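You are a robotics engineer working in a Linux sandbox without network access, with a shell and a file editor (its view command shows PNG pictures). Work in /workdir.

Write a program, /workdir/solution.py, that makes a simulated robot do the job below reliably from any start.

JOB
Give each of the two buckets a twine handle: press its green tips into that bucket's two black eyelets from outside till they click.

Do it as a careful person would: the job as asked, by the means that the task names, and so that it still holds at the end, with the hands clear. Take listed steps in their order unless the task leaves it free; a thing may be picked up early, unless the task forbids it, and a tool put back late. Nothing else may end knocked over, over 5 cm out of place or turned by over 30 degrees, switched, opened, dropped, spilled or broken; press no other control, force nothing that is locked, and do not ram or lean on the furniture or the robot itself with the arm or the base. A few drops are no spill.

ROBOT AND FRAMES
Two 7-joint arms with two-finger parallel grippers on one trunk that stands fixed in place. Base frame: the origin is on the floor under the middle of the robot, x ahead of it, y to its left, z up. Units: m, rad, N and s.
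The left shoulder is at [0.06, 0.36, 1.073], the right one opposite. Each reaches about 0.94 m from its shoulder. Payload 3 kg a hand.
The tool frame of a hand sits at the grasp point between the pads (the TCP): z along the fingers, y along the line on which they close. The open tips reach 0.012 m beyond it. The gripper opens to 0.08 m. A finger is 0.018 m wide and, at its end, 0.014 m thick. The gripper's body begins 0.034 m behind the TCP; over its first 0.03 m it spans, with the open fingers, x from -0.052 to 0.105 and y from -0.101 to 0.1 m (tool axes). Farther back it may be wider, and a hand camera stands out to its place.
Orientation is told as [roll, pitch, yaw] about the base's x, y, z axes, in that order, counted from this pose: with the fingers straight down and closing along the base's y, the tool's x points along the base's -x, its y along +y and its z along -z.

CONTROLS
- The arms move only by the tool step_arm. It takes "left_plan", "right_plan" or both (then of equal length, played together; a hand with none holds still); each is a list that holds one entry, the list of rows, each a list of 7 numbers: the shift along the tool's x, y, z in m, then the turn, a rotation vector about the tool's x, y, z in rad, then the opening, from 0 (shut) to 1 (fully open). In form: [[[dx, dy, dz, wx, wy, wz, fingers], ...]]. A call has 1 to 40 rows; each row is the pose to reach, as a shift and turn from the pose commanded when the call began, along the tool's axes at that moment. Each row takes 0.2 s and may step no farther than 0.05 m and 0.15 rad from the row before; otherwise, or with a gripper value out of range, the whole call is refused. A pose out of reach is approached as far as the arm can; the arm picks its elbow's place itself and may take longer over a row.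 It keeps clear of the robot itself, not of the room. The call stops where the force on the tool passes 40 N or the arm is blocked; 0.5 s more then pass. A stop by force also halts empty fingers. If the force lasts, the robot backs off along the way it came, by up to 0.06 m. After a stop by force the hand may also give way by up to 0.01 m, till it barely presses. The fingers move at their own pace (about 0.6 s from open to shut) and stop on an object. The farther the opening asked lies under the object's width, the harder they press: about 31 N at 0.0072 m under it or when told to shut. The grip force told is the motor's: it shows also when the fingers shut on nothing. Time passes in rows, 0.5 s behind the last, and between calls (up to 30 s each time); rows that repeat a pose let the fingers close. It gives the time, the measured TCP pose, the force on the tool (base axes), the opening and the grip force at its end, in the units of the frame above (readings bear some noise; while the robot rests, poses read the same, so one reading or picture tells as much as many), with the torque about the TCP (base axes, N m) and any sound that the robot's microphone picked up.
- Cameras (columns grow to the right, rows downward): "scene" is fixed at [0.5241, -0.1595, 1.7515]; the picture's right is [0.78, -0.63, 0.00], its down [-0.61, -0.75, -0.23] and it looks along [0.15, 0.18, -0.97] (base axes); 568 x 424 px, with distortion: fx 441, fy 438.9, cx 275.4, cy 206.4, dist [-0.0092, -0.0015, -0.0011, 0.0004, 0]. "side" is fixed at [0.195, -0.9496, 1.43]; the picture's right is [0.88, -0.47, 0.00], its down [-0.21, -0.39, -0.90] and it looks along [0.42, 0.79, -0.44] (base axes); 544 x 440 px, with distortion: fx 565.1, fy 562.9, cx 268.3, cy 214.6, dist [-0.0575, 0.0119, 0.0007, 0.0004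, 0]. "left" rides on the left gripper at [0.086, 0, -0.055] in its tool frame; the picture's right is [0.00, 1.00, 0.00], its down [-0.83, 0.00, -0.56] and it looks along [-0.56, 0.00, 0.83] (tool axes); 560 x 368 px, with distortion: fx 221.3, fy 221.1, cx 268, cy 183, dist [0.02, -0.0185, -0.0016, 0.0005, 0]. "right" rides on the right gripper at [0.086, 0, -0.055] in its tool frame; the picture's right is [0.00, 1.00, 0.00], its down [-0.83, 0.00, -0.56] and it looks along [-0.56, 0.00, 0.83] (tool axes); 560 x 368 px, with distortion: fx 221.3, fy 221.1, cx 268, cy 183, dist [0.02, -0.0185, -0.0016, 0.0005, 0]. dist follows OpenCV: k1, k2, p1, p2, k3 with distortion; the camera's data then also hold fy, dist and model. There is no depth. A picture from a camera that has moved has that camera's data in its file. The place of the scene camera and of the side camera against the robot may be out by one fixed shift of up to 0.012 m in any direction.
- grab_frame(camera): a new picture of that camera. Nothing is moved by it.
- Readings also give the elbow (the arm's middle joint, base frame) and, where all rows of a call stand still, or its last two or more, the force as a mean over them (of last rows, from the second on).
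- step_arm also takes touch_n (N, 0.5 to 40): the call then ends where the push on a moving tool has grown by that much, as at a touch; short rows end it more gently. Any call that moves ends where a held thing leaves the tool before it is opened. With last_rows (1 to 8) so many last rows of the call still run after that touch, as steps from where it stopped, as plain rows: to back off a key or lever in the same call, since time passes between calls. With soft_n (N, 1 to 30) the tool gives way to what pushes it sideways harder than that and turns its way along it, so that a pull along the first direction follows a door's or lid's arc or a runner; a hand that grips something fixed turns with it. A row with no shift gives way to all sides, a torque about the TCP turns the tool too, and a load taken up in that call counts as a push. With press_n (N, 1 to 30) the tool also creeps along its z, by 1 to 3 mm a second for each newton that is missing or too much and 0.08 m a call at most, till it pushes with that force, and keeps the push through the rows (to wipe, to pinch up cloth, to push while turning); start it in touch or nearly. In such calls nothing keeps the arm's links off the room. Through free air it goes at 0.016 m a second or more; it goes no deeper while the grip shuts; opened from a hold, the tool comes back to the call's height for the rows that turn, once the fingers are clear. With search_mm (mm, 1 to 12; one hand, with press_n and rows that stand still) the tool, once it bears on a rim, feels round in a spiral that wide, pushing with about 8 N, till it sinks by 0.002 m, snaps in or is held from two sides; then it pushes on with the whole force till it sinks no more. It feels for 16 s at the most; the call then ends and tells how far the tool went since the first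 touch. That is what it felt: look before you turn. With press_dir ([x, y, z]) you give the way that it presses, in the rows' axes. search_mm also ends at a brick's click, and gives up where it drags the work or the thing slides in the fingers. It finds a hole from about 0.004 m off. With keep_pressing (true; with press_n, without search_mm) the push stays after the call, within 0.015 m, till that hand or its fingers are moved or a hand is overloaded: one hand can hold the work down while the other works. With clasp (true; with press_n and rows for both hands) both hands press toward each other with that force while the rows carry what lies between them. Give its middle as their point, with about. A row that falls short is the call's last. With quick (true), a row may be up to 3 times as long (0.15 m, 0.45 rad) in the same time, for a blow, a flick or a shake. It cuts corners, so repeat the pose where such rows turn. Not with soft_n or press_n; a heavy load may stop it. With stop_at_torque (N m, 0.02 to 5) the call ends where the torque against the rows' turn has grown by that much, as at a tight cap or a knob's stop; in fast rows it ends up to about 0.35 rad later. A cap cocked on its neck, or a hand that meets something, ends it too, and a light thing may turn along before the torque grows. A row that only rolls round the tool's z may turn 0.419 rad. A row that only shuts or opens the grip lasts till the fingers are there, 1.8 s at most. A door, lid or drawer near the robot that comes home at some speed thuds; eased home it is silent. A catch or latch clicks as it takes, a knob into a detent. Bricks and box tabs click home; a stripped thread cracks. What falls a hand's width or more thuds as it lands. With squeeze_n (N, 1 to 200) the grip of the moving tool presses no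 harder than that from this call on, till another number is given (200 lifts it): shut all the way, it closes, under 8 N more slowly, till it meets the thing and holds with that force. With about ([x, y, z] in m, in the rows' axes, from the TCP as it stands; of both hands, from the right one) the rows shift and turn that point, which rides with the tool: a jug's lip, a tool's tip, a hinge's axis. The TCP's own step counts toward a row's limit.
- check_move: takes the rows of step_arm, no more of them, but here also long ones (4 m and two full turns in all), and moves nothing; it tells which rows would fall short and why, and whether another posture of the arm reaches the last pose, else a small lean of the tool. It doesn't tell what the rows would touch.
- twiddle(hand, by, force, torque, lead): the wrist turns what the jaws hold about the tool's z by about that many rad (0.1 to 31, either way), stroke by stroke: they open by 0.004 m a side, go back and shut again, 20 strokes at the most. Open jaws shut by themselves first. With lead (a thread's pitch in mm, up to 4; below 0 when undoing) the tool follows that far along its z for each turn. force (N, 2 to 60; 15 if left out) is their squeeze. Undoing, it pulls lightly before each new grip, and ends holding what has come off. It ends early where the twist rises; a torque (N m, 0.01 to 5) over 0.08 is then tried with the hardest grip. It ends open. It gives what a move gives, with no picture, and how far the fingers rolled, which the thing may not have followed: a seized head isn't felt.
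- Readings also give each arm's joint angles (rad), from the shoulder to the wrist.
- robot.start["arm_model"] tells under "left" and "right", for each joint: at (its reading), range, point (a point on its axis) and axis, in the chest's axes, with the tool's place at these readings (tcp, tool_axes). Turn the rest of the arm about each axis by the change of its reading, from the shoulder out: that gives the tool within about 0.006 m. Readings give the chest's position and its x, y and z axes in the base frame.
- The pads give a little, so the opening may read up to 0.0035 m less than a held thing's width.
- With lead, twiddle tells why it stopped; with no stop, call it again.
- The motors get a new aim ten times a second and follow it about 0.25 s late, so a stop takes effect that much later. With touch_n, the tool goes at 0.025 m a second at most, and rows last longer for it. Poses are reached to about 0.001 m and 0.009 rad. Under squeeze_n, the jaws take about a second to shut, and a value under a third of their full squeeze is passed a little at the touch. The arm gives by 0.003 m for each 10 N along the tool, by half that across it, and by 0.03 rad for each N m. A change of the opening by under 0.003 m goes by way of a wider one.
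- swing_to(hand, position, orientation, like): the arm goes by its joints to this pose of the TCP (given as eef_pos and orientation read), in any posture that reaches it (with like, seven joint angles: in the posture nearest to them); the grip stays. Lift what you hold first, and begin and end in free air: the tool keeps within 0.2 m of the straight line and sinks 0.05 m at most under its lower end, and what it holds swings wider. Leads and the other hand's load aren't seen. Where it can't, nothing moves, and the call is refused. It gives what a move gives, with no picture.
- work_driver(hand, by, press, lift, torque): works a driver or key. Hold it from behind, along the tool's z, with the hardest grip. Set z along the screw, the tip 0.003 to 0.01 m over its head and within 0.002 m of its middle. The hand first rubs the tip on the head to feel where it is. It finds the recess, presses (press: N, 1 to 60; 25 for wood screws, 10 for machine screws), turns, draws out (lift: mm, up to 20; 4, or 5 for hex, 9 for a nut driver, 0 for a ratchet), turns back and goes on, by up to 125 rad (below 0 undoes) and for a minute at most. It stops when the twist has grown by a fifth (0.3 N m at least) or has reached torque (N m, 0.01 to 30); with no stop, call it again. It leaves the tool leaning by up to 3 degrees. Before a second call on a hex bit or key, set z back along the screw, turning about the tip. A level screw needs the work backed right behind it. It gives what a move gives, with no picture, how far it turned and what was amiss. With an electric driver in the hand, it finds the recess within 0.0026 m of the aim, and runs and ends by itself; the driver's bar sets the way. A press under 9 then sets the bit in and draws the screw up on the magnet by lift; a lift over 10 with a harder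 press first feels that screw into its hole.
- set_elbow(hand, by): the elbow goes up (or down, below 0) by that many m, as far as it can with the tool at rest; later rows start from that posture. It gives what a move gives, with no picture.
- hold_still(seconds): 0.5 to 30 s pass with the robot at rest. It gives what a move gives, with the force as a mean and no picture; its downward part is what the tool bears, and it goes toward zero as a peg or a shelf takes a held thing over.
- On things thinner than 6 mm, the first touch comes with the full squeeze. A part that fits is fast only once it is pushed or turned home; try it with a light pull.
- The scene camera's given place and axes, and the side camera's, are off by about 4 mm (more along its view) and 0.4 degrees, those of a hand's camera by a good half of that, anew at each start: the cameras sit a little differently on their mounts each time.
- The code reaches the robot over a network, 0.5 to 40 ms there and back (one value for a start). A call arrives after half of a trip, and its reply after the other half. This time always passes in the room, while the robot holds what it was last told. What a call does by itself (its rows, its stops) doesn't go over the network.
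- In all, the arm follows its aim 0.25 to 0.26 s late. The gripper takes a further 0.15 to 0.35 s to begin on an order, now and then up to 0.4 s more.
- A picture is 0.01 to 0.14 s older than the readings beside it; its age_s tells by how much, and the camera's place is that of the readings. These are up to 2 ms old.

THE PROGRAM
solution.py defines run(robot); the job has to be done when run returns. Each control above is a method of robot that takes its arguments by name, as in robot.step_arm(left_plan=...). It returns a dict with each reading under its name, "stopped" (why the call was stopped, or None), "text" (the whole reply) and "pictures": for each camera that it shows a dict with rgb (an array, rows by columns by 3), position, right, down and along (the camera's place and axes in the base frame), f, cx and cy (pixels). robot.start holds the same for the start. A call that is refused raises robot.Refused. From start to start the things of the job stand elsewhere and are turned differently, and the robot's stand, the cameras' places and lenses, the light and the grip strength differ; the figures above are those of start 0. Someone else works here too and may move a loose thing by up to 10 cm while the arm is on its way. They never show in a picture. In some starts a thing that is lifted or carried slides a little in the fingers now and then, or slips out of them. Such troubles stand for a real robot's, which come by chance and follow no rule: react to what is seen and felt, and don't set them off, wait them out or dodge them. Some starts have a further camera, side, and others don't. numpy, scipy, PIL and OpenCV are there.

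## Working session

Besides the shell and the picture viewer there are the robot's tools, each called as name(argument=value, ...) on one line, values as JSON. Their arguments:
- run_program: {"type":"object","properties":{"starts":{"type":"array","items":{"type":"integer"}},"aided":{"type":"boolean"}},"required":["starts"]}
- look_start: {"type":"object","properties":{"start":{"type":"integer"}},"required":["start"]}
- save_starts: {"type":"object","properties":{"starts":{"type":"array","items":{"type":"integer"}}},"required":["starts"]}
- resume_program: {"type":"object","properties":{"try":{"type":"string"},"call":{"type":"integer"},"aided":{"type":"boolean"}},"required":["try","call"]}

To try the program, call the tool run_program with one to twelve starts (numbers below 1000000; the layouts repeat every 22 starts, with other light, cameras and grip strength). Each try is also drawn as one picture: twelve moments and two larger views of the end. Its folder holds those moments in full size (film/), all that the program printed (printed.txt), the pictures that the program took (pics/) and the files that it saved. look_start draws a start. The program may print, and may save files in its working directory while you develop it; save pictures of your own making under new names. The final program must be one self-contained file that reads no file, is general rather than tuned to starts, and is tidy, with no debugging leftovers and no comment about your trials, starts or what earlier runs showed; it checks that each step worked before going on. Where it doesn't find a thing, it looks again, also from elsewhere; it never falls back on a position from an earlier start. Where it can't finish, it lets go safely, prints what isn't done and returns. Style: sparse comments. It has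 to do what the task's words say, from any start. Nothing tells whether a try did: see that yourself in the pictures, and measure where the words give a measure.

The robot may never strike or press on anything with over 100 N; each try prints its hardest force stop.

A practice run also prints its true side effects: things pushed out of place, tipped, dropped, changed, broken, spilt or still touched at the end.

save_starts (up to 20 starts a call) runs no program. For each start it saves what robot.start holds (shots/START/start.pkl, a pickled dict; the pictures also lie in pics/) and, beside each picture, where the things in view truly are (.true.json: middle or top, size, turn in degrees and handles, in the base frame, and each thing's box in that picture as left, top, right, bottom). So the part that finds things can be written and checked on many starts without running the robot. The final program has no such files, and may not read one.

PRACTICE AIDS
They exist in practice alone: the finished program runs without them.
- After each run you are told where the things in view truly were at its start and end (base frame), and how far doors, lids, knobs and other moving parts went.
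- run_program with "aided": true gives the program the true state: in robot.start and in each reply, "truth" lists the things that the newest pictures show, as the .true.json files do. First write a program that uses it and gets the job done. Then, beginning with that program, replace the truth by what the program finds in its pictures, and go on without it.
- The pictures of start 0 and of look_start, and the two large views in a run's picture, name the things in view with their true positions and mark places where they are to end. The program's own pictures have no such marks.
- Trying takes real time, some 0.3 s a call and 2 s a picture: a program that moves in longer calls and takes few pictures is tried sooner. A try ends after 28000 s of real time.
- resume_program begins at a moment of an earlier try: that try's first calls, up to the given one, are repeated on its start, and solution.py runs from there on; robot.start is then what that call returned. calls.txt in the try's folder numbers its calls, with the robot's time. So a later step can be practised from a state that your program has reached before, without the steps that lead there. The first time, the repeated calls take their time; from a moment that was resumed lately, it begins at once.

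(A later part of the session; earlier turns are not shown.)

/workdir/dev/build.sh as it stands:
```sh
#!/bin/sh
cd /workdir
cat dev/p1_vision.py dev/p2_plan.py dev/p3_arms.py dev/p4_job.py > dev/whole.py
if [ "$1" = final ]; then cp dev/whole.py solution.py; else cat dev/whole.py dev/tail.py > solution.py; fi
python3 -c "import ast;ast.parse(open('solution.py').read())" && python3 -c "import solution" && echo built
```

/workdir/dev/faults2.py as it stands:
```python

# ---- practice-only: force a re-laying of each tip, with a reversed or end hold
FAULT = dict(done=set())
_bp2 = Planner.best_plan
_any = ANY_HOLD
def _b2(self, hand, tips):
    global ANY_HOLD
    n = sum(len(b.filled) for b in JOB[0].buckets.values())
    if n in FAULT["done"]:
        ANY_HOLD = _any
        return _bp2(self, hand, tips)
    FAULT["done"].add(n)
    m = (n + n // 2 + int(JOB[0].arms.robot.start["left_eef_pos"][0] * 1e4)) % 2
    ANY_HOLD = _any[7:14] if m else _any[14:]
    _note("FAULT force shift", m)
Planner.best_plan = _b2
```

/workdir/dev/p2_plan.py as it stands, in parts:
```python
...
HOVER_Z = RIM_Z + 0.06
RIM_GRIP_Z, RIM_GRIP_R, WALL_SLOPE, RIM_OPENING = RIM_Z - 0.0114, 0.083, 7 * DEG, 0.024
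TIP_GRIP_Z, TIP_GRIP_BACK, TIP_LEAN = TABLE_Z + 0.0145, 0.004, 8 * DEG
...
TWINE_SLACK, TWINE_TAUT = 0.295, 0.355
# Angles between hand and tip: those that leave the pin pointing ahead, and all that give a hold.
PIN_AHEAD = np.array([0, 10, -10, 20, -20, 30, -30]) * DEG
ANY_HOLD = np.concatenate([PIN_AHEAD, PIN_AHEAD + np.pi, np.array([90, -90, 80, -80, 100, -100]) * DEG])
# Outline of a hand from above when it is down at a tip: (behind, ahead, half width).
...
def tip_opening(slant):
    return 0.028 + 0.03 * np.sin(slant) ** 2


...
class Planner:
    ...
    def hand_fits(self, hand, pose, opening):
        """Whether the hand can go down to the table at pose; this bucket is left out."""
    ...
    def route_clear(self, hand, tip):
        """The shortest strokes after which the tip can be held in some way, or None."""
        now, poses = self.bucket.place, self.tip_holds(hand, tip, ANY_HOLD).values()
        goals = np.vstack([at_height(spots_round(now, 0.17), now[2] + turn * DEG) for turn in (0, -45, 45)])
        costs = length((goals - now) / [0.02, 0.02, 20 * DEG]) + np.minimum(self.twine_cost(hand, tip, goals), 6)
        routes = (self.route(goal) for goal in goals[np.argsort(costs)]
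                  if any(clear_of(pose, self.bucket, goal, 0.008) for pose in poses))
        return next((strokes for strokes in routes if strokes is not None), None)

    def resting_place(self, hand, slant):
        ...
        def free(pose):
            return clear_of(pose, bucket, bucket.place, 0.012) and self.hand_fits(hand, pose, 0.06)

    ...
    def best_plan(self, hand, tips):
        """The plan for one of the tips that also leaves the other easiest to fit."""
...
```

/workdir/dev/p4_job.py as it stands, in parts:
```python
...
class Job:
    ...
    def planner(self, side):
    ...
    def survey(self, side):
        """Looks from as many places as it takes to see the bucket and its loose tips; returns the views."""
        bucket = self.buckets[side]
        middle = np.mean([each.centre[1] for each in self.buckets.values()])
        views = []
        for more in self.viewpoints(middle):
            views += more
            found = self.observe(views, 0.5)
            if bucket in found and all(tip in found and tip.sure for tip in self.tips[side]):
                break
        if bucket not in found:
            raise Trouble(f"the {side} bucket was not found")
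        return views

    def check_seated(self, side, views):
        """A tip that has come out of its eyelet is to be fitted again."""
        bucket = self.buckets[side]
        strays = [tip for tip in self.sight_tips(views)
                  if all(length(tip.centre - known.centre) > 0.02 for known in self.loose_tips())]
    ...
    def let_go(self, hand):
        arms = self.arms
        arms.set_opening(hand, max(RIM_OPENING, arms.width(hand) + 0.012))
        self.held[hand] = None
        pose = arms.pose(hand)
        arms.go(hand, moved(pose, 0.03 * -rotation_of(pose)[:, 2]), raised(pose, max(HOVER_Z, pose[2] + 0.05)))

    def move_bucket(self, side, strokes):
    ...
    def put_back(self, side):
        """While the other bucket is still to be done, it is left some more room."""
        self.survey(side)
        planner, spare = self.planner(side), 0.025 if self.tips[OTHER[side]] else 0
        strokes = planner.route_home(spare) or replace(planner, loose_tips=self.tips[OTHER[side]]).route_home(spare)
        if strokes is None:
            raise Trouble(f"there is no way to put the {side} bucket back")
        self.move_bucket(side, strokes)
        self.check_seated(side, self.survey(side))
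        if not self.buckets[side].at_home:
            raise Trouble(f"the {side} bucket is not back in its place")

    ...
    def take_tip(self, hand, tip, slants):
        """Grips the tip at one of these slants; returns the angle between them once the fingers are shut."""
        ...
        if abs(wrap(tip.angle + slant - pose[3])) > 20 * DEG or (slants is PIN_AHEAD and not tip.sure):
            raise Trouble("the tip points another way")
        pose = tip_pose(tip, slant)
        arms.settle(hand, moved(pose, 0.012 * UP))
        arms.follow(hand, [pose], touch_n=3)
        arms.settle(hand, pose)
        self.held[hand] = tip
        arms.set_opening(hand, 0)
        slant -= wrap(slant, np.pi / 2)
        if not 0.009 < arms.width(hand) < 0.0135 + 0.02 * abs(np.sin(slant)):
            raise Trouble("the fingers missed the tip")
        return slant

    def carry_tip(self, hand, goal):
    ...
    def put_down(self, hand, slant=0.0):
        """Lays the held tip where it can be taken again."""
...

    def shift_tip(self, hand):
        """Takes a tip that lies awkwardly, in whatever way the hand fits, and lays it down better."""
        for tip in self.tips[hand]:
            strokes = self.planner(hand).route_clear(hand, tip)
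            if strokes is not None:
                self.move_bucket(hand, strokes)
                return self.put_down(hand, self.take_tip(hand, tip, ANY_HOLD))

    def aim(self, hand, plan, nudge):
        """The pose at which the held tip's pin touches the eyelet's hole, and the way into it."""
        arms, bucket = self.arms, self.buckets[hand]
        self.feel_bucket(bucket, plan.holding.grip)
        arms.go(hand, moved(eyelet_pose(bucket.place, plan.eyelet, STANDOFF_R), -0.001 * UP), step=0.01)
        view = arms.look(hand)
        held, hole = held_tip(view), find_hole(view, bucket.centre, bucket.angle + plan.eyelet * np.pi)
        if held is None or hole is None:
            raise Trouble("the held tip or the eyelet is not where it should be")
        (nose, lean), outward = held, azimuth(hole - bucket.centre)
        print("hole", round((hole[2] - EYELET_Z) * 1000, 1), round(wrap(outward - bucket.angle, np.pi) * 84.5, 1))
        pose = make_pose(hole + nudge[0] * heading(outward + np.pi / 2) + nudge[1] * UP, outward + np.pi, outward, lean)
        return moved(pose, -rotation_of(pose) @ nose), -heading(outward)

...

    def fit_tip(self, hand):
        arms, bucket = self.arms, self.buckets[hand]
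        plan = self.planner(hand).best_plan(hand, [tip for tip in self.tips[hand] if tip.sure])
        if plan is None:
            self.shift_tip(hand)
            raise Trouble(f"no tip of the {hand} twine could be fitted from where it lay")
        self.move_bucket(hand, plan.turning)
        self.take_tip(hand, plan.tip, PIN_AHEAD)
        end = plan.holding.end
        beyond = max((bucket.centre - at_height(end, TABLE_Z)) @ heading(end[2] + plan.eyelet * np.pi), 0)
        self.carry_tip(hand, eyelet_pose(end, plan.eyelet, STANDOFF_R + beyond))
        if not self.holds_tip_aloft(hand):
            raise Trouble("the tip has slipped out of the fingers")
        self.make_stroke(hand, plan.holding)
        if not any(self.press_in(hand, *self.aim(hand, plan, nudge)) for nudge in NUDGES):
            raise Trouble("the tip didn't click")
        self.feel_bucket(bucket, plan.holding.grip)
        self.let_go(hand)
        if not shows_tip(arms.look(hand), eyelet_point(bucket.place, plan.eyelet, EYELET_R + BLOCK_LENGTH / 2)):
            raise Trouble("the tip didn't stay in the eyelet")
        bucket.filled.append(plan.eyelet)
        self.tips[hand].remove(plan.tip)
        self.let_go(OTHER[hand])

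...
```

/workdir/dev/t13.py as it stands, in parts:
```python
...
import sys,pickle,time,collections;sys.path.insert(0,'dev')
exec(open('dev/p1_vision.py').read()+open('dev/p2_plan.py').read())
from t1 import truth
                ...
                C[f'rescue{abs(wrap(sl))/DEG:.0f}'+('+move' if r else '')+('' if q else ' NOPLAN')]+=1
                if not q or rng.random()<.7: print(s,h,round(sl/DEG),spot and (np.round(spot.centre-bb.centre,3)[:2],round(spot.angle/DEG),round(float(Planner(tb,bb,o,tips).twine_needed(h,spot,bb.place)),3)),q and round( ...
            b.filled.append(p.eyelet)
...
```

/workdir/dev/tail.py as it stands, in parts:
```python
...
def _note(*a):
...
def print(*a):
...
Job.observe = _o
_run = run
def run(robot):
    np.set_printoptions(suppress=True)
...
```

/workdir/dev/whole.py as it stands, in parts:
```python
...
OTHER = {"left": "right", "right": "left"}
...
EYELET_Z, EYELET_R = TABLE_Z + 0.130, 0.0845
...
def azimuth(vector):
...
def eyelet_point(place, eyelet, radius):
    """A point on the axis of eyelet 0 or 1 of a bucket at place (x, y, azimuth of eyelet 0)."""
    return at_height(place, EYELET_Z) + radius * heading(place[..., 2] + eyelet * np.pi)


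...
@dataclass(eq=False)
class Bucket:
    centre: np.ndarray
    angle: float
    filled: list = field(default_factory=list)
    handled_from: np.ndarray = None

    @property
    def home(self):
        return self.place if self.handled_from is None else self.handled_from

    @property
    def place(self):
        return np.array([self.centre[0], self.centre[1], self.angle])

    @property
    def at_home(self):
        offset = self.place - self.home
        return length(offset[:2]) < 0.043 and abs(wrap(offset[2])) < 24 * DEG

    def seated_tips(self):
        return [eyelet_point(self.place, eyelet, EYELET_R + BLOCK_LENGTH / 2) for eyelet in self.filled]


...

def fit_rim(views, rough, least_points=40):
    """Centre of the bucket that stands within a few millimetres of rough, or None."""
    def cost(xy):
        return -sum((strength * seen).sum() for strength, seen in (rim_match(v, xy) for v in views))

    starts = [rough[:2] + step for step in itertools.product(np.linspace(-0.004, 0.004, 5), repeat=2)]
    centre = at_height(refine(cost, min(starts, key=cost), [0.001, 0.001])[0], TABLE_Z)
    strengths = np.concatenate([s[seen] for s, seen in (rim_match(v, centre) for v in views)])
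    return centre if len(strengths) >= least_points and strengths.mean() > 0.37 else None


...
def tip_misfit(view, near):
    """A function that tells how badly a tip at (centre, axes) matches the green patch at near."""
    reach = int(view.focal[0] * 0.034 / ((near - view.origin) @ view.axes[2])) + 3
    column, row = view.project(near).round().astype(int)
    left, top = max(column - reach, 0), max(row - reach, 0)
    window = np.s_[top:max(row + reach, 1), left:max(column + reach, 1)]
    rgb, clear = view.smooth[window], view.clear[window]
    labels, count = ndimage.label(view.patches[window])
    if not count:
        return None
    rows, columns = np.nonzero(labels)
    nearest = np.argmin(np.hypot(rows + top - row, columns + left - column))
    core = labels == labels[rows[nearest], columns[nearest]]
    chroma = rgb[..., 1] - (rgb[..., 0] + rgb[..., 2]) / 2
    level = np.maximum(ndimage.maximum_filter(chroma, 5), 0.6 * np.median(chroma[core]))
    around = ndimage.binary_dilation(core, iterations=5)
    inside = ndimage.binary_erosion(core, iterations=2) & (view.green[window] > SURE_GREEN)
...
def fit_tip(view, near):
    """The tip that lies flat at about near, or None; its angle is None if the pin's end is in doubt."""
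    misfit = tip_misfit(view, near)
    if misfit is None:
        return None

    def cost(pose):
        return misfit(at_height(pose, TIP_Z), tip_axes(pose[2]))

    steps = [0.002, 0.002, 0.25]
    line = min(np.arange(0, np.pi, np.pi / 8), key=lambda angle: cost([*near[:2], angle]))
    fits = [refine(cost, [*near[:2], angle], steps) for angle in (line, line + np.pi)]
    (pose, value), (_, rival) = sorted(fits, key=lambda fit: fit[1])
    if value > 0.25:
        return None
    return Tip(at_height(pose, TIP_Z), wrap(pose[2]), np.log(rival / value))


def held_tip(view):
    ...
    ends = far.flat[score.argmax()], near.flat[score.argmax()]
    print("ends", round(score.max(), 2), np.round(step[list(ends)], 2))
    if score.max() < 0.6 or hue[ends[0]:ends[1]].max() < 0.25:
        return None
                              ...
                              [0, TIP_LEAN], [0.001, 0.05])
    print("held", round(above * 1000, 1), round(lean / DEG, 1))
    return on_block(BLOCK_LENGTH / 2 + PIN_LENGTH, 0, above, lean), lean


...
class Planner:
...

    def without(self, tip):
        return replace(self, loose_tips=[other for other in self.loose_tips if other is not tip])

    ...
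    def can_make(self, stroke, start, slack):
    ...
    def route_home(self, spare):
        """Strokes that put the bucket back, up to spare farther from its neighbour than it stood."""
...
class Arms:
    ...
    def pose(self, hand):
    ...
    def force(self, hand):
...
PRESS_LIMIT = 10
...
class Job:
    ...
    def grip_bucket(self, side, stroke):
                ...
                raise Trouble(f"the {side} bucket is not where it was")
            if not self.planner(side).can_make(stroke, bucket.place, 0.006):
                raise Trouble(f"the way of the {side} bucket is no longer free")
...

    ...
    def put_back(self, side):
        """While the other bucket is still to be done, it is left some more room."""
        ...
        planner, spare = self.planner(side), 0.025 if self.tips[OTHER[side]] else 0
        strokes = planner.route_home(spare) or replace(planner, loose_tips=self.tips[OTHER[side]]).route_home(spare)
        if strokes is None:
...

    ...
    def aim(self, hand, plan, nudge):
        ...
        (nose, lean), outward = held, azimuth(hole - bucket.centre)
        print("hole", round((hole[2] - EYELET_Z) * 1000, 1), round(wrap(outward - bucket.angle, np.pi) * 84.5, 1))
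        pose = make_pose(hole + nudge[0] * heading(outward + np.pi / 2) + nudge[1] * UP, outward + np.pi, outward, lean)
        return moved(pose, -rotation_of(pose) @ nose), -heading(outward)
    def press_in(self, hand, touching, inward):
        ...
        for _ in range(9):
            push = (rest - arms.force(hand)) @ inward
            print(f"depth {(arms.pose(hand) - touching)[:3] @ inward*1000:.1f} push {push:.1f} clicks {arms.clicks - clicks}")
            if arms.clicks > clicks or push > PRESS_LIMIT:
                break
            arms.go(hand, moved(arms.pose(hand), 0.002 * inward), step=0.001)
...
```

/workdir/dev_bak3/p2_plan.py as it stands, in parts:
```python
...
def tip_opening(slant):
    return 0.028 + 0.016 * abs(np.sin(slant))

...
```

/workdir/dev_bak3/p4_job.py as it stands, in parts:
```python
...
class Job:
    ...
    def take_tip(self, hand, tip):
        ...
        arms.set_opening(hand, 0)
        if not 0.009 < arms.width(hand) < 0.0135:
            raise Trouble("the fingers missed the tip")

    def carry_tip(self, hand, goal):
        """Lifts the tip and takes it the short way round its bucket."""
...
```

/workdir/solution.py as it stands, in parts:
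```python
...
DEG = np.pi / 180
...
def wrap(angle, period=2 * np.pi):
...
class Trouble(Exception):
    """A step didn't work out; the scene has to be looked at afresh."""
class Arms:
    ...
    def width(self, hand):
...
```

View /workdir/v/m.png

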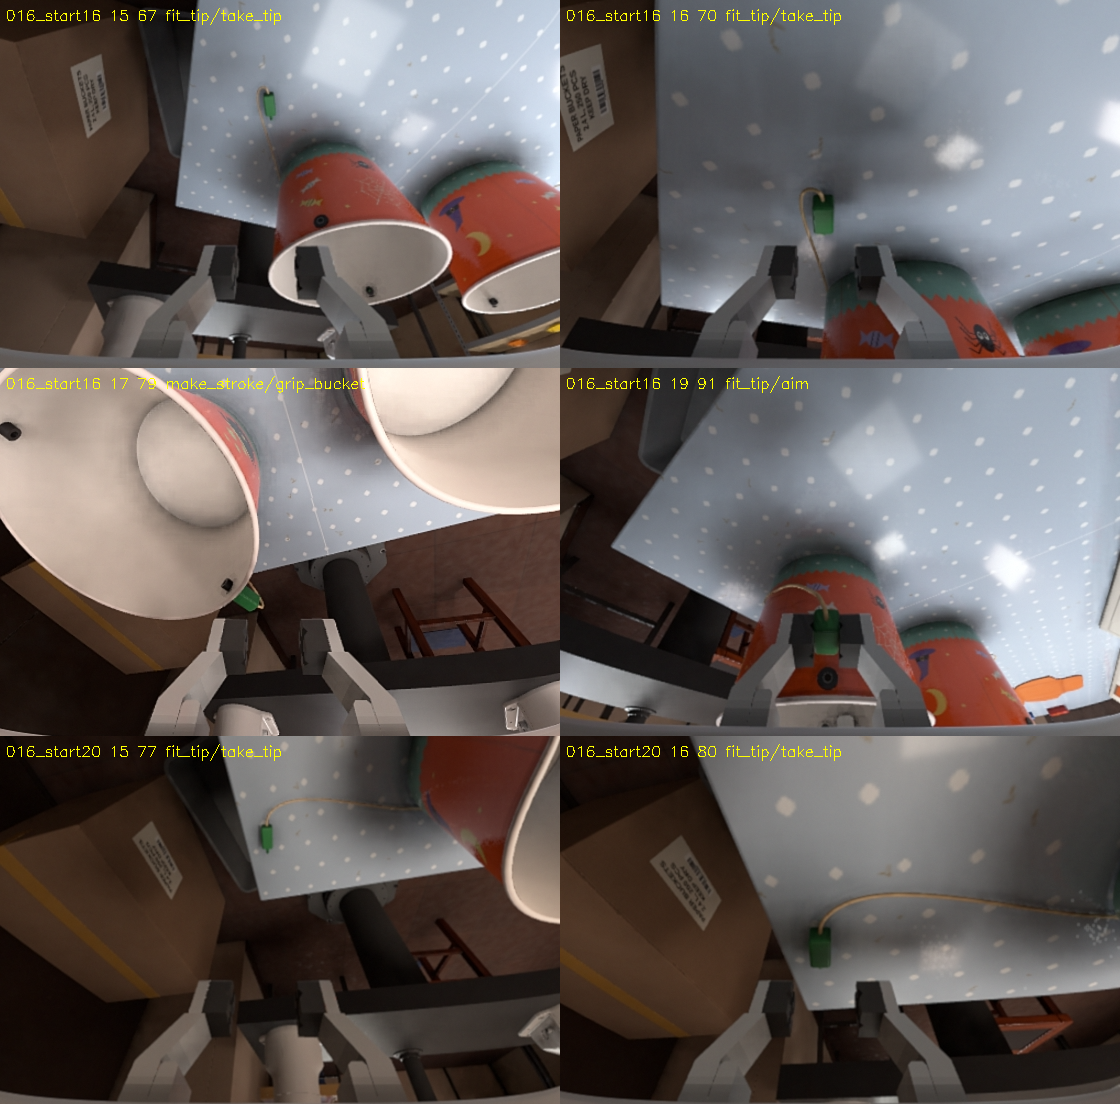

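```bash
cd /workdir && python3 dev/mont.py runs/019_start9 2 "[8,9]" 1.1
```

```text
(no output)
```

View /workdir/v/m.png

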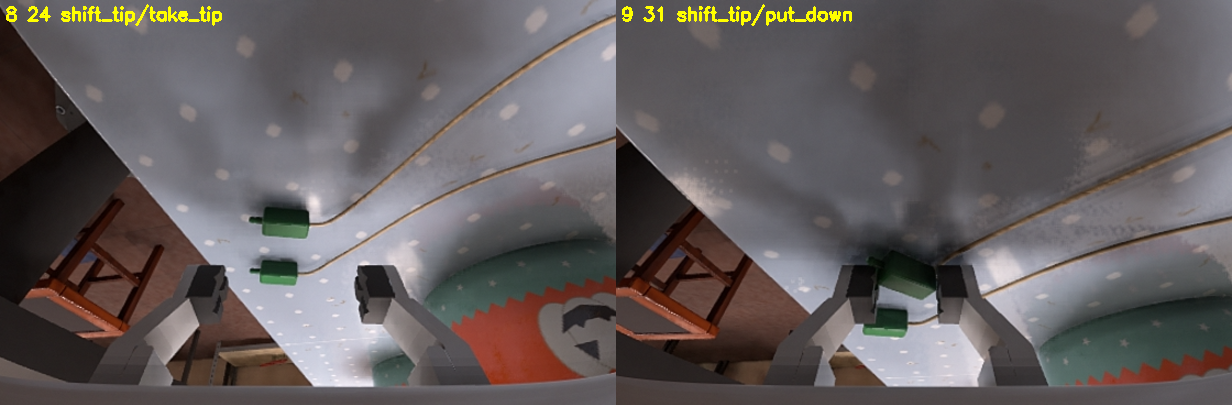

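```bash
cd /workdir && python3 - <<'E'
p=open('dev/p2_plan.py').read()
def rep(a,b):
    global p
    assert p.count(a)==1,(a,p.count(a))
    p=p.replace(a,b)
rep('''# Angles between hand and tip: those that leave the pin pointing ahead, and all that give a hold.
''','''# Angles between hand and tip at which the fingers take the block by its sides.
''')
rep('''ANY_HOLD = np.concatenate([PIN_AHEAD, PIN_AHEAD + np.pi, np.array([90, -90, 80, -80, 100, -100]) * DEG])''',
    '''EITHER_WAY = np.concatenate([PIN_AHEAD, PIN_AHEAD + np.pi])''')
rep("0.028 + 0.03 * np.sin(slant) ** 2","0.028 + 0.016 * abs(np.sin(slant))")
rep("self.hand_fits(hand, pose, 0.06)","self.hand_fits(hand, pose, 0.05)")
rep("after which the tip can be held in some way","after which the tip can be taken either way round")
p=p.replace("ANY_HOLD","EITHER_WAY")
open('dev/p2_plan.py','w').write(p)
p=open('dev/p4_job.py').read().replace("ANY_HOLD","EITHER_WAY")
rep("max(RIM_OPENING, arms.width(hand) + 0.012)","RIM_OPENING")
rep('''        slant -= wrap(slant, np.pi / 2)
        if not 0.009 < arms.width(hand) < 0.0135 + 0.02 * abs(np.sin(slant)):
            raise Trouble("the fingers missed the tip")
        return slant
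''','''        if not 0.009 < arms.width(hand) < 0.0135:
            raise Trouble("the fingers missed the tip")
        return slant - wrap(slant, np.pi)
''')
rep('''returns the views."""''','''returns the views and those tips."""''')
rep('''            raise Trouble(f"the {side} bucket was not found")
        return views

    def check_seated(self, side, views):
        """A tip that has come out of its eyelet is to be fitted again."""
        bucket = self.buckets[side]
''','''            raise Trouble(f"the {side} bucket was not found")
        return views, [tip for tip in self.tips[side] if tip in found]

    def check_seated(self, side):
        """A tip that has come out of its eyelet is to be fitted again."""
        bucket, (views, _) = self.buckets[side], self.survey(side)
''')
rep("self.check_seated(side, self.survey(side))","self.check_seated(side)")
a=p.index('    def shift_tip(');b=p.index('    def aim(')
p=p[:a]+'''    def shift_tip(self, hand, tips):
        """Takes a tip that lies awkwardly, whichever way round the hand fits, and lays it down better."""
        for tip in tips:
            strokes = self.planner(hand).route_clear(hand, tip)
            if strokes is not None:
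                self.move_bucket(hand, strokes)
                self.put_down(hand, self.take_tip(hand, tip, EITHER_WAY))
                return

'''+p[b:]
rep('''    def fit_tip(self, hand):
        arms, bucket = self.arms, self.buckets[hand]
        plan = self.planner(hand).best_plan(hand, [tip for tip in self.tips[hand] if tip.sure])
        if plan is None:
            self.shift_tip(hand)
            raise Trouble(f"no tip of the {hand} twine could be fitted from where it lay")
''','''    def seat_tip(self, hand, plan):
        arms, bucket = self.arms, self.buckets[hand]
''')
rep('''            self.survey(side)
            self.fit_tip(side)
''','''            _, tips = self.survey(side)
            if not tips:
                raise Trouble(f"no loose tip of the {side} twine is to be seen")
            plan = self.planner(side).best_plan(side, [tip for tip in tips if tip.sure])
            if plan is None:
                self.shift_tip(side, tips)
                raise Trouble(f"no tip of the {side} twine could be fitted from where it lay")
            self.seat_tip(side, plan)
''')
open('dev/p4_job.py','w').write(p)
for f in ('dev/t13.py','dev/faults2.py'):
    t=open(f).read().replace("ANY_HOLD","EITHER_WAY").replace("_any[7:14] if m else _any[14:]","_any[7:]");open(f,'w').write(t)
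E
sed -i 's/rng.random()<.7/rng.random()<.0/' dev/t13.py; python3 dev/t13.py 0; dev/build.sh && cat dev/faults.py >> solution.py
```

```text
stuck 2 right [ 0.853 -0.112] -126 [ 0.64 -0.17  1.22] 0
stuck 4 left [0.74  0.101] 109 [0.61 0.03 0.52] 8
stuck 4 left [0.685 0.096] 31 [0.61 0.03 0.52] 14
stuck 4 left [0.651 0.145] 115 [0.61 0.03 0.52] 9
stuck 6 left [0.858 0.142] 131 [ 0.65  0.13 -1.22] 0
stuck 10 left [0.654 0.108] 31 [ 0.61 -0.03  0.7 ] 14
stuck 10 left [0.727 0.012] 131 [ 0.61 -0.03  0.7 ] 6
stuck 12 left [0.693 0.109] 27 [ 0.61  0.06 -1.4 ] 14
stuck 18 left [0.722 0.113] 2 [0.61 0.11 3.49] 0
stuck 18 left [0.708 0.187] -50 [0.61 0.11 3.49] 9
Counter({'plan': 58, 'rescue180+move': 16, 'stuck': 10, 'rescue0+move': 3, 'rescue180': 1})
built
```

run_program(starts=[9,16,3,12], aided=true)

```text
start 9: the program ran to its end; ended at 724 s after 450 calls; force stops 0; side effects: none; picture: runs/020_start9/film.png
truly, at the start (base frame, m): tipped twine middle [0.696, 0.143, 0.742]; handle tip middle [0.589, 0.089, 0.746], turned -21.0 degrees; handle tip middle [0.606, 0.133, 0.746], turned -21.0 degrees; tipped twine middle [0.753, -0.387, 0.742]; handle tip middle [0.645, -0.348, 0.746], turned -7.0 degrees; handle tip middle [0.639, -0.396, 0.746], turned -7.0 degrees; eyelet bucket middle [0.71, -0.185, 0.812], turned 147.0 degrees; eyelet bucket middle [0.758, 0.018, 0.812], turned 101.0 degrees; orange treat box left inner wall middle [0.688, -0.467, 0.741], turned to 0.0 degrees (shut 90.0, open 0.0); orange treat box left wall top middle [0.688, -0.494, 0.741], turned to -0.0 degrees (shut 90.0, open 0.0)
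truly, at the end (base frame, m): tipped twine middle [0.781, 0.07, 0.805]; handle tip middle [0.843, -0.007, 0.87], turned -121.0 degrees; handle tip middle [0.683, 0.089, 0.87], turned 50.0 degrees; tipped twine middle [0.714, -0.218, 0.804]; handle tip middle [0.8, -0.163, 0.87], turned -113.0 degrees; handle tip middle [0.617, -0.201, 0.87], turned 101.0 degrees; orange treat box left front ear middle [0.613, -0.528, 0.741], turned to -0.0 degrees (shut 90.0, open 0.0); orange treat box left inner wall middle [0.688, -0.467, 0.741], turned to 0.0 degrees (shut 90.0, open 0.0); orange treat box left wall top middle [0.688, -0.494, 0.741], turned to -0.0 degrees (shut 90.0, open 0.0); orange treat box left outer wall middle [0.688, -0.522, 0.741], turned to -0.0 degrees (shut 90.0, open 0.0); orange treat box front wall middle [0.612, -0.63, 0.741], turned to 0.0 degrees (shut 90.0, open 0.0); eyelet bucket middle [0.709, -0.182, 0.812], turned 147.0 degrees; orange treat box middle [0.688, -0.63, 0.741], turned -90.0 degrees; orange treat box left back ear middle [0.763, -0.528, 0.741], turned to 0.0 degrees (shut 90.0, open 0.0); orange treat box right front ear middle [0.613, -0.732, 0.741], turned to -0.0 degrees (shut 90.0, open 0.0); orange treat box back wall middle [0.764, -0.63, 0.741], turned to -0.0 degrees (shut 90.0, open 0.0)
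truly, parts that move: orange treat box left inner wall turns from 90 (shut) to 0 (open) degrees: 0 at the start, 0 to 0 on the way, 0 at the end; orange treat box left wall top turns from 90 (shut) to 0 (open) degrees: -0 at the start, -0 to -0 on the way, -0 at the end; orange treat box left front ear turns from 90 (shut) to 0 (open) degrees: -0 at the start, -0 to -0 on the way, -0 at the end; orange treat box left outer wall turns from 90 (shut) to 0 (open) degrees: -0 at the start, -0 to -0 on the way, -0 at the end; orange treat box left back ear turns from 90 (shut) to 0 (open) degrees: 0 at the start, 0 to 0 on the way, 0 at the end; orange treat box left lid wing turns from 90 (shut) to 0 (open) degrees: 0 at the start, 0 to 0 on the way, 0 at the end; orange treat box front wall turns from 90 (shut) to 0 (open) degrees: 0 at the start, 0 to 0 on the way, 0 at the end; orange treat box back wall turns from 90 (shut) to 0 (open) degrees: -0 at the start, -0 to -0 on the way, -0 at the end
Trouble: the tip didn't click.
Trouble: injected drop.
Trouble: injected drop.
Trouble: the held tip or the eyelet is not where it should be.

start 16: the program ran to its end; ended at 771 s after 525 calls; force stops 0; side effects: none; picture: runs/020_start16/film.png
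truly, at the start (base frame, m): tipped twine middle [0.819, 0.291, 0.713]; handle tip middle [0.763, 0.21, 0.746], turned -105.0 degrees; handle tip middle [0.745, 0.255, 0.746], turned 21.0 degrees; tipped twine middle [0.71, -0.277, 0.742]; handle tip middle [0.596, -0.268, 0.746], turned 7.0 degrees; handle tip middle [0.602, -0.315, 0.746], turned 7.0 degrees; eyelet bucket middle [0.71, 0.075, 0.812], turned 123.0 degrees; eyelet bucket middle [0.729, -0.137, 0.812], turned 153.0 degrees
truly, at the end (base frame, m): tipped twine middle [0.729, 0.127, 0.827]; handle tip middle [0.618, 0.116, 0.87], turned 13.0 degrees; handle tip middle [0.801, 0.078, 0.87], turned 79.0 degrees; tipped twine middle [0.622, -0.151, 0.775]; handle tip middle [0.709, -0.14, 0.746], turned -58.0 degrees; handle tip middle [0.558, -0.089, 0.871], turned -1.0 degrees; orange treat box left front ear middle [0.613, -0.478, 0.741], turned to -0.0 degrees (shut 90.0, open 0.0); orange treat box left inner wall middle [0.688, -0.417, 0.741], turned to 0.0 degrees (shut 90.0, open 0.0); orange treat box left wall top middle [0.688, -0.444, 0.741], turned to -0.0 degrees (shut 90.0, open 0.0); orange treat box front wall middle [0.612, -0.58, 0.741], turned to 0.0 degrees (shut 90.0, open 0.0); orange treat box left outer wall middle [0.688, -0.472, 0.741], turned to -0.0 degrees (shut 90.0, open 0.0); orange treat box middle [0.688, -0.58, 0.741], turned -90.0 degrees; orange treat box left back ear middle [0.763, -0.478, 0.741], turned to 0.0 degrees (shut 90.0, open 0.0); orange treat box right front ear middle [0.613, -0.682, 0.741], turned to -0.0 degrees (shut 90.0, open 0.0); orange treat box back wall middle [0.764, -0.58, 0.741], turned to -0.0 degrees (shut 90.0, open 0.0);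 eyelet bucket middle [0.651, -0.078, 0.813], turned 142.0 degrees
truly, parts that move: orange treat box left inner wall turns from 90 (shut) to 0 (open) degrees: 0 at the start, 0 to 0 on the way, 0 at the end; orange treat box left wall top turns from 90 (shut) to 0 (open) degrees: -0 at the start, -0 to -0 on the way, -0 at the end; orange treat box left front ear turns from 90 (shut) to 0 (open) degrees: -0 at the start, -0 to -0 on the way, -0 at the end; orange treat box left outer wall turns from 90 (shut) to 0 (open) degrees: -0 at the start, -0 to -0 on the way, -0 at the end; orange treat box left back ear turns from 90 (shut) to 0 (open) degrees: 0 at the start, 0 to 0 on the way, 0 at the end; orange treat box left lid wing turns from 90 (shut) to 0 (open) degrees: 0 at the start, 0 to 0 on the way, 0 at the end; orange treat box front wall turns from 90 (shut) to 0 (open) degrees: 0 at the start, 0 to 0 on the way, 0 at the end; orange treat box right front ear turns from 90 (shut) to 0 (open) degrees: -0 at the start, -0 to -0 on the way, -0 at the end
Trouble: the held tip or the eyelet is not where it should be.
Trouble: the tip didn't click.
Trouble: injected drop.
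Trouble: injected drop.
Trouble: no tip of the right twine could be fitted from where it lay.
Trouble: no tip of the right twine could be fitted from where it lay.
Trouble: no tip of the right twine could be fitted from where it lay.
Trouble: no tip of the right twine could be fitted from where it lay.
Trouble: no tip of the right twine could be fitted from where it lay.
Trouble: no tip of the right twine could be fitted from where it lay.
Trouble: the way of the right bucket is no longer free.
Trouble: the way of the right bucket is no longer free.
Trouble: the way of the right bucket is no longer free.
Trouble: the way of the right bucket is no longer free.
Trouble: the way of the right bucket is no longer free.
Trouble: the way of the right bucket is no longer free.
Trouble: the way of the right bucket is no longer free.
Trouble: the way of the right bucket is no longer free.
Trouble: no tip of the right twine could be fitted from where it lay.
Trouble: no tip of the right twine could be fitted from where it lay.
Trouble: no tip of the right twine could be fitted from where it lay.
Trouble: no tip of the right twine could be fitted from where it lay.
Trouble: no tip of the right twine could be fitted from where it lay.
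Trouble: no tip of the right twine could be fitted from where it lay.
Trouble: no tip of the right twine could be fitted from where it lay.
Trouble: no tip of the right twine could be fitted from where it lay.
Trouble: the way of the right bucket is no longer free.
Trouble: the way of the right bucket is no longer free.
Trouble: the way of the right bucket is no longer free.
Trouble: the way of the right bucket is no longer free.
Trouble: the way of the right bucket is no longer free.
Trouble: the way of the right bucket is no longer free.
Trouble: the way of the right bucket is no longer free.
Trouble: the way of the right bucket is no longer free.
Not done: 1 of the right bucket's eyelets got no tip.
Not done: the right bucket is not back in its place.

start 3: the program ran to its end; ended at 724 s after 458 calls; force stops 0; side effects: none; picture: runs/020_start3/film.png
truly, at the start (base frame, m): tipped twine middle [0.674, 0.247, 0.703]; handle tip middle [0.626, 0.171, 0.746], turned -99.0 degrees; handle tip middle [0.605, 0.214, 0.746], turned -14.0 degrees; tipped twine middle [0.789, -0.397, 0.742]; handle tip middle [0.683, -0.353, 0.746], turned -11.0 degrees; handle tip middle [0.675, -0.4, 0.746], turned -11.0 degrees; eyelet bucket middle [0.71, 0.025, 0.812], turned 123.0 degrees; eyelet bucket middle [0.71, -0.185, 0.812], turned 147.0 degrees
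truly, at the end (base frame, m): tipped twine middle [0.719, 0.084, 0.804]; handle tip middle [0.618, 0.07, 0.87], turned -19.0 degrees; handle tip middle [0.8, 0.027, 0.87], turned -104.0 degrees; tipped twine middle [0.716, -0.222, 0.805]; handle tip middle [0.619, -0.204, 0.87], turned -153.0 degrees; handle tip middle [0.802, -0.167, 0.87], turned 103.0 degrees; orange treat box left front ear middle [0.616, -0.527, 0.742], turned to -0.0 degrees (shut 90.0, open 0.0); orange treat box left inner wall middle [0.692, -0.467, 0.742], turned to -0.3 degrees (shut 90.0, open 0.0); orange treat box left wall top middle [0.691, -0.494, 0.742], turned to -0.2 degrees (shut 90.0, open 0.0); orange treat box left outer wall middle [0.691, -0.522, 0.742], turned to 0.2 degrees (shut 90.0, open 0.0); orange treat box front wall middle [0.614, -0.629, 0.742], turned to -0.0 degrees (shut 90.0, open 0.0); eyelet bucket middle [0.711, -0.186, 0.812], turned 147.0 degrees; orange treat box middle [0.69, -0.63, 0.742], turned -91.0 degrees; orange treat box left back ear middle [0.766, -0.528, 0.742], turned to 0.0 degrees (shut 90.0, open 0.0); orange treat box right front ear middle [0.615, -0.731, 0.742], turned to 0.0 degrees (shut 90.0, open 0.0); orange treat box back wall middle [0.766, -0.631, 0.742], turned to -0.0 degrees (shut 90.0, open 0.0)
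truly, parts that move: orange treat box left inner wall turns from 90 (shut) to 0 (open) degrees: 0 at the start, -0.3 to 0 on the way, -0.3 at the end; orange treat box left wall top turns from 90 (shut) to 0 (open) degrees: -0 at the start, -0.2 to -0 on the way, -0.2 at the end; orange treat box left front ear turns from 90 (shut) to 0 (open) degrees: -0 at the start, -0 to -0 on the way, -0 at the end; orange treat box left outer wall turns from 90 (shut) to 0 (open) degrees: -0 at the start, -0 to 0.2 on the way, 0.2 at the end; orange treat box left back ear turns from 90 (shut) to 0 (open) degrees: 0 at the start, 0 to 0 on the way, 0 at the end; orange treat box left lid wing turns from 90 (shut) to 0 (open) degrees: 0 at the start, 0 to 0 on the way, 0 at the end; orange treat box front wall turns from 90 (shut) to 0 (open) degrees: 0 at the start, 0 to 0 on the way, -0 at the end; orange treat box right front ear turns from 90 (shut) to 0 (open) degrees: -0 at the start, -0 to -0 on the way, 0 at the end
Trouble: the held tip or the eyelet is not where it should be.
Trouble: the tip didn't click.
Trouble: injected drop.
Trouble: injected drop.

start 12: the program ran to its end; ended at 680 s after 432 calls; force stops 0; side effects: none; picture: runs/020_start12/film.png
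truly, at the start (base frame, m): tipped twine middle [0.769, 0.24, 0.742]; handle tip middle [0.658, 0.208, 0.746], turned 4.0 degrees; handle tip middle [0.655, 0.256, 0.746], turned 4.0 degrees; tipped twine middle [0.815, -0.255, 0.742]; handle tip middle [0.707, -0.294, 0.746], turned 32.0 degrees; handle tip middle [0.732, -0.335, 0.746], turned 32.0 degrees; eyelet bucket middle [0.702, -0.137, 0.812], turned 153.0 degrees; orange treat box left inner wall middle [0.688, -0.417, 0.741], turned to 0.0 degrees (shut 90.0, open 0.0); orange treat box left wall top middle [0.688, -0.444, 0.741], turned to -0.0 degrees (shut 90.0, open 0.0); orange treat box left front ear middle [0.613, -0.478, 0.741], turned to -0.0 degrees (shut 90.0, open 0.0); orange treat box left outer wall middle [0.688, -0.472, 0.741], turned to -0.0 degrees (shut 90.0, open 0.0); eyelet bucket middle [0.71, 0.075, 0.812], turned 123.0 degrees; orange treat box left back ear middle [0.763, -0.478, 0.741], turned to 0.0 degrees (shut 90.0, open 0.0)
truly, at the end (base frame, m): tipped twine middle [0.716, 0.131, 0.804]; handle tip middle [0.801, 0.079, 0.87], turned 145.0 degrees; handle tip middle [0.616, 0.114, 0.87], turned -17.0 degrees; tipped twine middle [0.712, -0.171, 0.803]; handle tip middle [0.791, -0.108, 0.87], turned -72.0 degrees; handle tip middle [0.612, -0.166, 0.87], turned 108.0 degrees; orange treat box left front ear middle [0.613, -0.478, 0.741], turned to -0.0 degrees (shut 90.0, open 0.0); orange treat box left inner wall middle [0.688, -0.417, 0.741], turned to 0.0 degrees (shut 90.0, open 0.0); orange treat box left wall top middle [0.688, -0.444, 0.741], turned to -0.0 degrees (shut 90.0, open 0.0); orange treat box left outer wall middle [0.688, -0.472, 0.741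], turned to -0.0 degrees (shut 90.0, open 0.0); orange treat box front wall middle [0.612, -0.58, 0.741], turned to 0.0 degrees (shut 90.0, open 0.0); orange treat box middle [0.688, -0.58, 0.741], turned -90.0 degrees; orange treat box left back ear middle [0.763, -0.478, 0.741], turned to 0.0 degrees (shut 90.0, open 0.0); orange treat box right front ear middle [0.613, -0.682, 0.741], turned to -0.0 degrees (shut 90.0, open 0.0); eyelet bucket middle [0.702, -0.137, 0.812], turned 153.0 degrees; orange treat box back wall middle [0.764, -0.58, 0.741], turned to -0.0 degrees (shut 90.0, open 0.0)
truly, parts that move: orange treat box left inner wall turns from 90 (shut) to 0 (open) degrees: 0 at the start, 0 to 0 on the way, 0 at the end; orange treat box left wall top turns from 90 (shut) to 0 (open) degrees: -0 at the start, -0 to -0 on the way, -0 at the end; orange treat box left front ear turns from 90 (shut) to 0 (open) degrees: -0 at the start, -0 to -0 on the way, -0 at the end; orange treat box left outer wall turns from 90 (shut) to 0 (open) degrees: -0 at the start, -0 to -0 on the way, -0 at the end; orange treat box left back ear turns from 90 (shut) to 0 (open) degrees: 0 at the start, 0 to 0 on the way, 0 at the end; orange treat box left lid wing turns from 90 (shut) to 0 (open) degrees: 0 at the start, 0 to 0 on the way, 0 at the end; orange treat box front wall turns from 90 (shut) to 0 (open) degrees: 0 at the start, 0 to 0 on the way, 0 at the end; orange treat box right front ear turns from 90 (shut) to 0 (open) degrees: -0 at the start, -0 to -0 on the way, -0 at the end
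Trouble: the tip didn't click.
Trouble: injected drop.
Trouble: injected drop.
Trouble: the held tip or the eyelet is not where it should be.
```

```bash
cd /workdir; n=$(grep -n "injected drop" runs/020_start16/trace.txt | tail -1 | cut -d: -f1); sed -n "$((n-50)),$((n+130))p" runs/020_start16/trace.txt | grep -E "PLAN|obs|Trouble|^>+ (shift|put_|make_stroke|take)|FAULT|w 0.000" | sed 's/np.float64//; s/array//; s/B\[  0.71[^]]*\]//' | cut -c1-190 | uniq | head -60
```

```text
    obs B[  0.7088   0.096  -14.6614] B[ 0.7256 -0.1231 89.9142] T(0.6345,-0.2041,90,e1.09)
PLAN from [ 0.726 -0.123 89.914] ((6.0), ([ 0.634, -0.204,  0.746]), 0, ['right@130/-1->(0.614,-0.059,-30)'], 'left@162/-1->(0.614,-0.059,-30)')
>>> make_stroke right
    obs B[ 0.7269 -0.1231 89.1929] T(0.6357,-0.2029,89,e1.14)
  [327] t491.4 right 1 rows [0.6626, -0.1753, 0.871] [ -7   0 129] F [0.6, 0.2, 0.0] w 0.0004   
  [328] t496.8 right 24 rows [0.5886, -0.0055, 0.8718] [-7  0 37] F [0.3, 0.7, 0.6] w 0.0004   
  [329] t498.8 right 7 rows [0.5985, 0.0214, 0.8711] [-7  0 10] F [0.7, -0.7, 0.1] w 0.0004   
>> take_tip right
    obs T(0.6331,-0.2018,99,e1.64)
FAULT drop 2
  [344] t522.7 right 1 rows [0.6982, -0.1761, 0.8803] [  0  -8 127] F [0.1, 0.7, -0.5] w 0.0001   
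PRINT Trouble: injected drop.
    obs B[  0.7078   0.0992 -14.5174] B[ 0.6509 -0.0782  7.3526]
    obs B[  0.7076   0.0981 -12.6329] B[ 0.6509 -0.0782  7.3526]
    obs B[  0.7076   0.0981 -12.6329] B[ 0.651  -0.078   6.8124] T(0.7072,-0.1420,46,e0.18)
PLAN from [ 0.651 -0.078  6.812] None
> shift_tip right
PRINT Trouble: no tip of the right twine could be fitted from where it lay.
    obs B[  0.708    0.0997 -14.6813] B[ 0.651  -0.0779  7.3257] T(0.7056,-0.1446,36,e0.25)
PLAN from [ 0.651 -0.078  7.326] None
> shift_tip right
PRINT Trouble: no tip of the right twine could be fitted from where it lay.
    obs B[  0.7085   0.0963 -13.9653] B[ 0.651  -0.0778  7.2646] T(0.7053,-0.1445,34,e0.34)
PLAN from [ 0.651 -0.078  7.265] None
> shift_tip right
PRINT Trouble: no tip of the right twine could be fitted from where it lay.
    obs B[  0.7085   0.0962 -13.9988] B[ 0.6511 -0.0777  7.2849] T(0.7060,-0.1443,35,e0.39)
PLAN from [ 0.651 -0.078  7.285] None
> shift_tip right
PRINT Trouble: no tip of the right twine could be fitted from where it lay.
    obs B[  0.7085   0.0963 -13.9766] B[ 0.6511 -0.0777  7.3044] T(0.7060,-0.1442,33,e0.45)
PLAN from [ 0.651 -0.078  7.304] None
> shift_tip right
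PRINT Trouble: no tip of the right twine could be fitted from where it lay.
    obs B[  0.7084   0.0963 -13.9826] B[ 0.6511 -0.0777  7.3055] T(0.7060,-0.1443,35,e0.51)
PLAN from [ 0.651 -0.078  7.306] None
> shift_tip right
PRINT Trouble: no tip of the right twine could be fitted from where it lay.
> put_back right
    obs B[  0.7084   0.0963 -13.9557] B[ 0.651  -0.0777  7.3126] T(0.7061,-0.1443,35,e0.54)
>>> make_stroke right
    obs B[ 0.6517 -0.0775  7.9162]
PRINT Trouble: the way of the right bucket is no longer free.
> put_back right
    obs B[  0.7086   0.0961 -13.9421] B[ 0.6509 -0.078   7.2548] T(0.7058,-0.1446,33,e0.56)
>>> make_stroke right
    obs B[ 0.6519 -0.0775  7.3418]
PRINT Trouble: the way of the right bucket is no longer free.
> put_back right
    obs B[  0.7088   0.0964 -13.8394] B[ 0.651 -0.078  7.343]
    obs B[  0.7085   0.0964 -12.8734] B[ 0.651 -0.078  7.343]
    obs B[  0.7085   0.0964 -12.8734] B[ 0.6511 -0.078   6.6608] T(0.7079,-0.1430,46,e0.66)
>>> make_stroke right
    obs B[ 0.652  -0.078   6.6588]
PRINT Trouble: the way of the right bucket is no longer free.
> put_back right
    obs B[  0.7086   0.096  -14.1382] B[ 0.6513 -0.0778  7.3241] T(0.7060,-0.1454,35,e0.60)
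>>> make_stroke right
```

```bash
cd /workdir && python3 - <<'E'
p=open('dev/p4_job.py').read()
def rep(a,b):
    global p
    assert p.count(a)==1,(a,p.count(a))
    p=p.replace(a,b)
rep("if not self.planner(side).can_make(stroke, bucket.place, 0.006):","if not self.planner(side).without(*self.tips[side]).can_make(stroke, bucket.place, 0.006):")
rep("replace(planner, loose_tips=self.tips[OTHER[side]]).route_home(spare)","planner.without(*self.tips[side]).route_home(spare)")
rep('''                self.put_down(hand, self.take_tip(hand, tip, EITHER_WAY))
                return
''','''                self.put_down(hand, self.take_tip(hand, tip, EITHER_WAY))
                return
        self.put_back(hand)
''')
rep('''        print("hole", round((hole[2] - EYELET_Z) * 1000, 1), round(wrap(outward - bucket.angle, np.pi) * 84.5, 1))
''','')
rep('''            push = (rest - arms.force(hand)) @ inward
            print(f"depth {(arms.pose(hand) - touching)[:3] @ inward*1000:.1f} push {push:.1f} clicks {arms.clicks - clicks}")
            if arms.clicks > clicks or push > PRESS_LIMIT:
''','''            if arms.clicks > clicks or (rest - arms.force(hand)) @ inward > PRESS_LIMIT:
''')
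open('dev/p4_job.py','w').write(p)
p=open('dev/p2_plan.py').read()
rep('''    def without(self, tip):
        return replace(self, loose_tips=[other for other in self.loose_tips if other is not tip])''','''    def without(self, *tips):
        return replace(self, loose_tips=[tip for tip in self.loose_tips if tip not in tips])''')
open('dev/p2_plan.py','w').write(p)
p=open('dev/p1_vision.py').read()
rep('''    print("ends", round(score.max(), 2), np.round(step[list(ends)], 2))
''','')
rep('''    print("held", round(above * 1000, 1), round(lean / DEG, 1))
''','')
rep("; its angle is None if the pin's end is in doubt.",".")
rep("def fit_rim(views, rough, least_points=40):","def fit_rim(views, rough):")
rep("len(strengths) >= least_points","len(strengths) >= 40")
rep('''class Bucket:
''','''class Bucket:
    """Its eyelets are counted in half turns from angle, so the count also tells how a twine is wound."""
''')
rep("the axis of eyelet 0 or 1 of a bucket","the axis of an eyelet of a bucket")
rep('''    labels, count = ndimage.label(view.patches[window])
    if not count:''','''    labels, _ = ndimage.label(view.patches[window])
    if not labels.any():''')
open('dev/p1_vision.py','w').write(p)
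t=open('dev/tail.py').read()
t=t.replace("_run = run\n",'''_ht = held_tip
def held_tip(view):
    r = _ht(view)
    if r: _note("PRINT held", round(r[0][2] * 1000, 1), round(r[1] / DEG, 1))
    return r
_fh = find_hole
def find_hole(view, centre, angle):
    r = _fh(view, centre, angle)
    if r is not None: _note("PRINT hole", round((r[2] - EYELET_Z) * 1000, 1), round(wrap(azimuth(r - centre) - angle) * 84.5, 1))
    return r
_run = run
''')
open('dev/tail.py','w').write(t)
E
dev/build.sh; awk 'length>120{print FILENAME": "FNR": "$0}' dev/p?_*.py; python3 -m pyflakes dev/whole.py 2>&1 | head
```

```text
built
dev/p1_vision.py: 428:         corners = [on_block(way * (BLOCK_LENGTH / 2 - BLOCK_ROUND), way * (BLOCK_WIDTH / 2 - BLOCK_ROUND), above, lean) - eye
dev/p1_vision.py: 439:     colours, hue = np.take_along_axis(strips, greenest[..., None], 0).mean(0), np.take_along_axis(hues, greenest, 0).mean(0)
dev/p1_vision.py: 444:     score = step[far] - step[near] - 0.5 * ((lean - TIP_LEAN) / (25 * DEG)) ** 2 - 0.05 * (wall_between[near - 4] - wall_between[far + 4])
dev/p1_vision.py: 453:     (above, lean), _ = refine(lambda v: np.sum(((end_angles(*v) - seen) / 0.0023) ** 2) + 1.5 * abs(v[1] - TIP_LEAN) / DEG,
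dev/p2_plan.py: 110:     parts = [(body - 0.07 * across, body + 0.07 * across, 6, 0.036), (body - 0.02 * behind, body + 0.085 * behind, 4, 0.03),
dev/p2_plan.py: 243:         return {slant: pose for slant, pose in poses.items() if self.without(tip).hand_fits(hand, pose, tip_opening(slant))}
dev/p2_plan.py: 326:                         for total, best, centre in zip(totals.min(1), totals.argmin(1), centres[usable]) if total < np.inf]
dev/p4_job.py: 122:         """Looks from as many places as it takes to see the bucket and its loose tips; returns the views and those tips."""
dev/p4_job.py: 274:         path[:, 2] = EYELET_Z + TIP_AXIS_BELOW if self.planner(hand).neighbour_gap(path[:, :3]).min() > 0.03 else HOVER_Z
python3.13: No module named pyflakes
```

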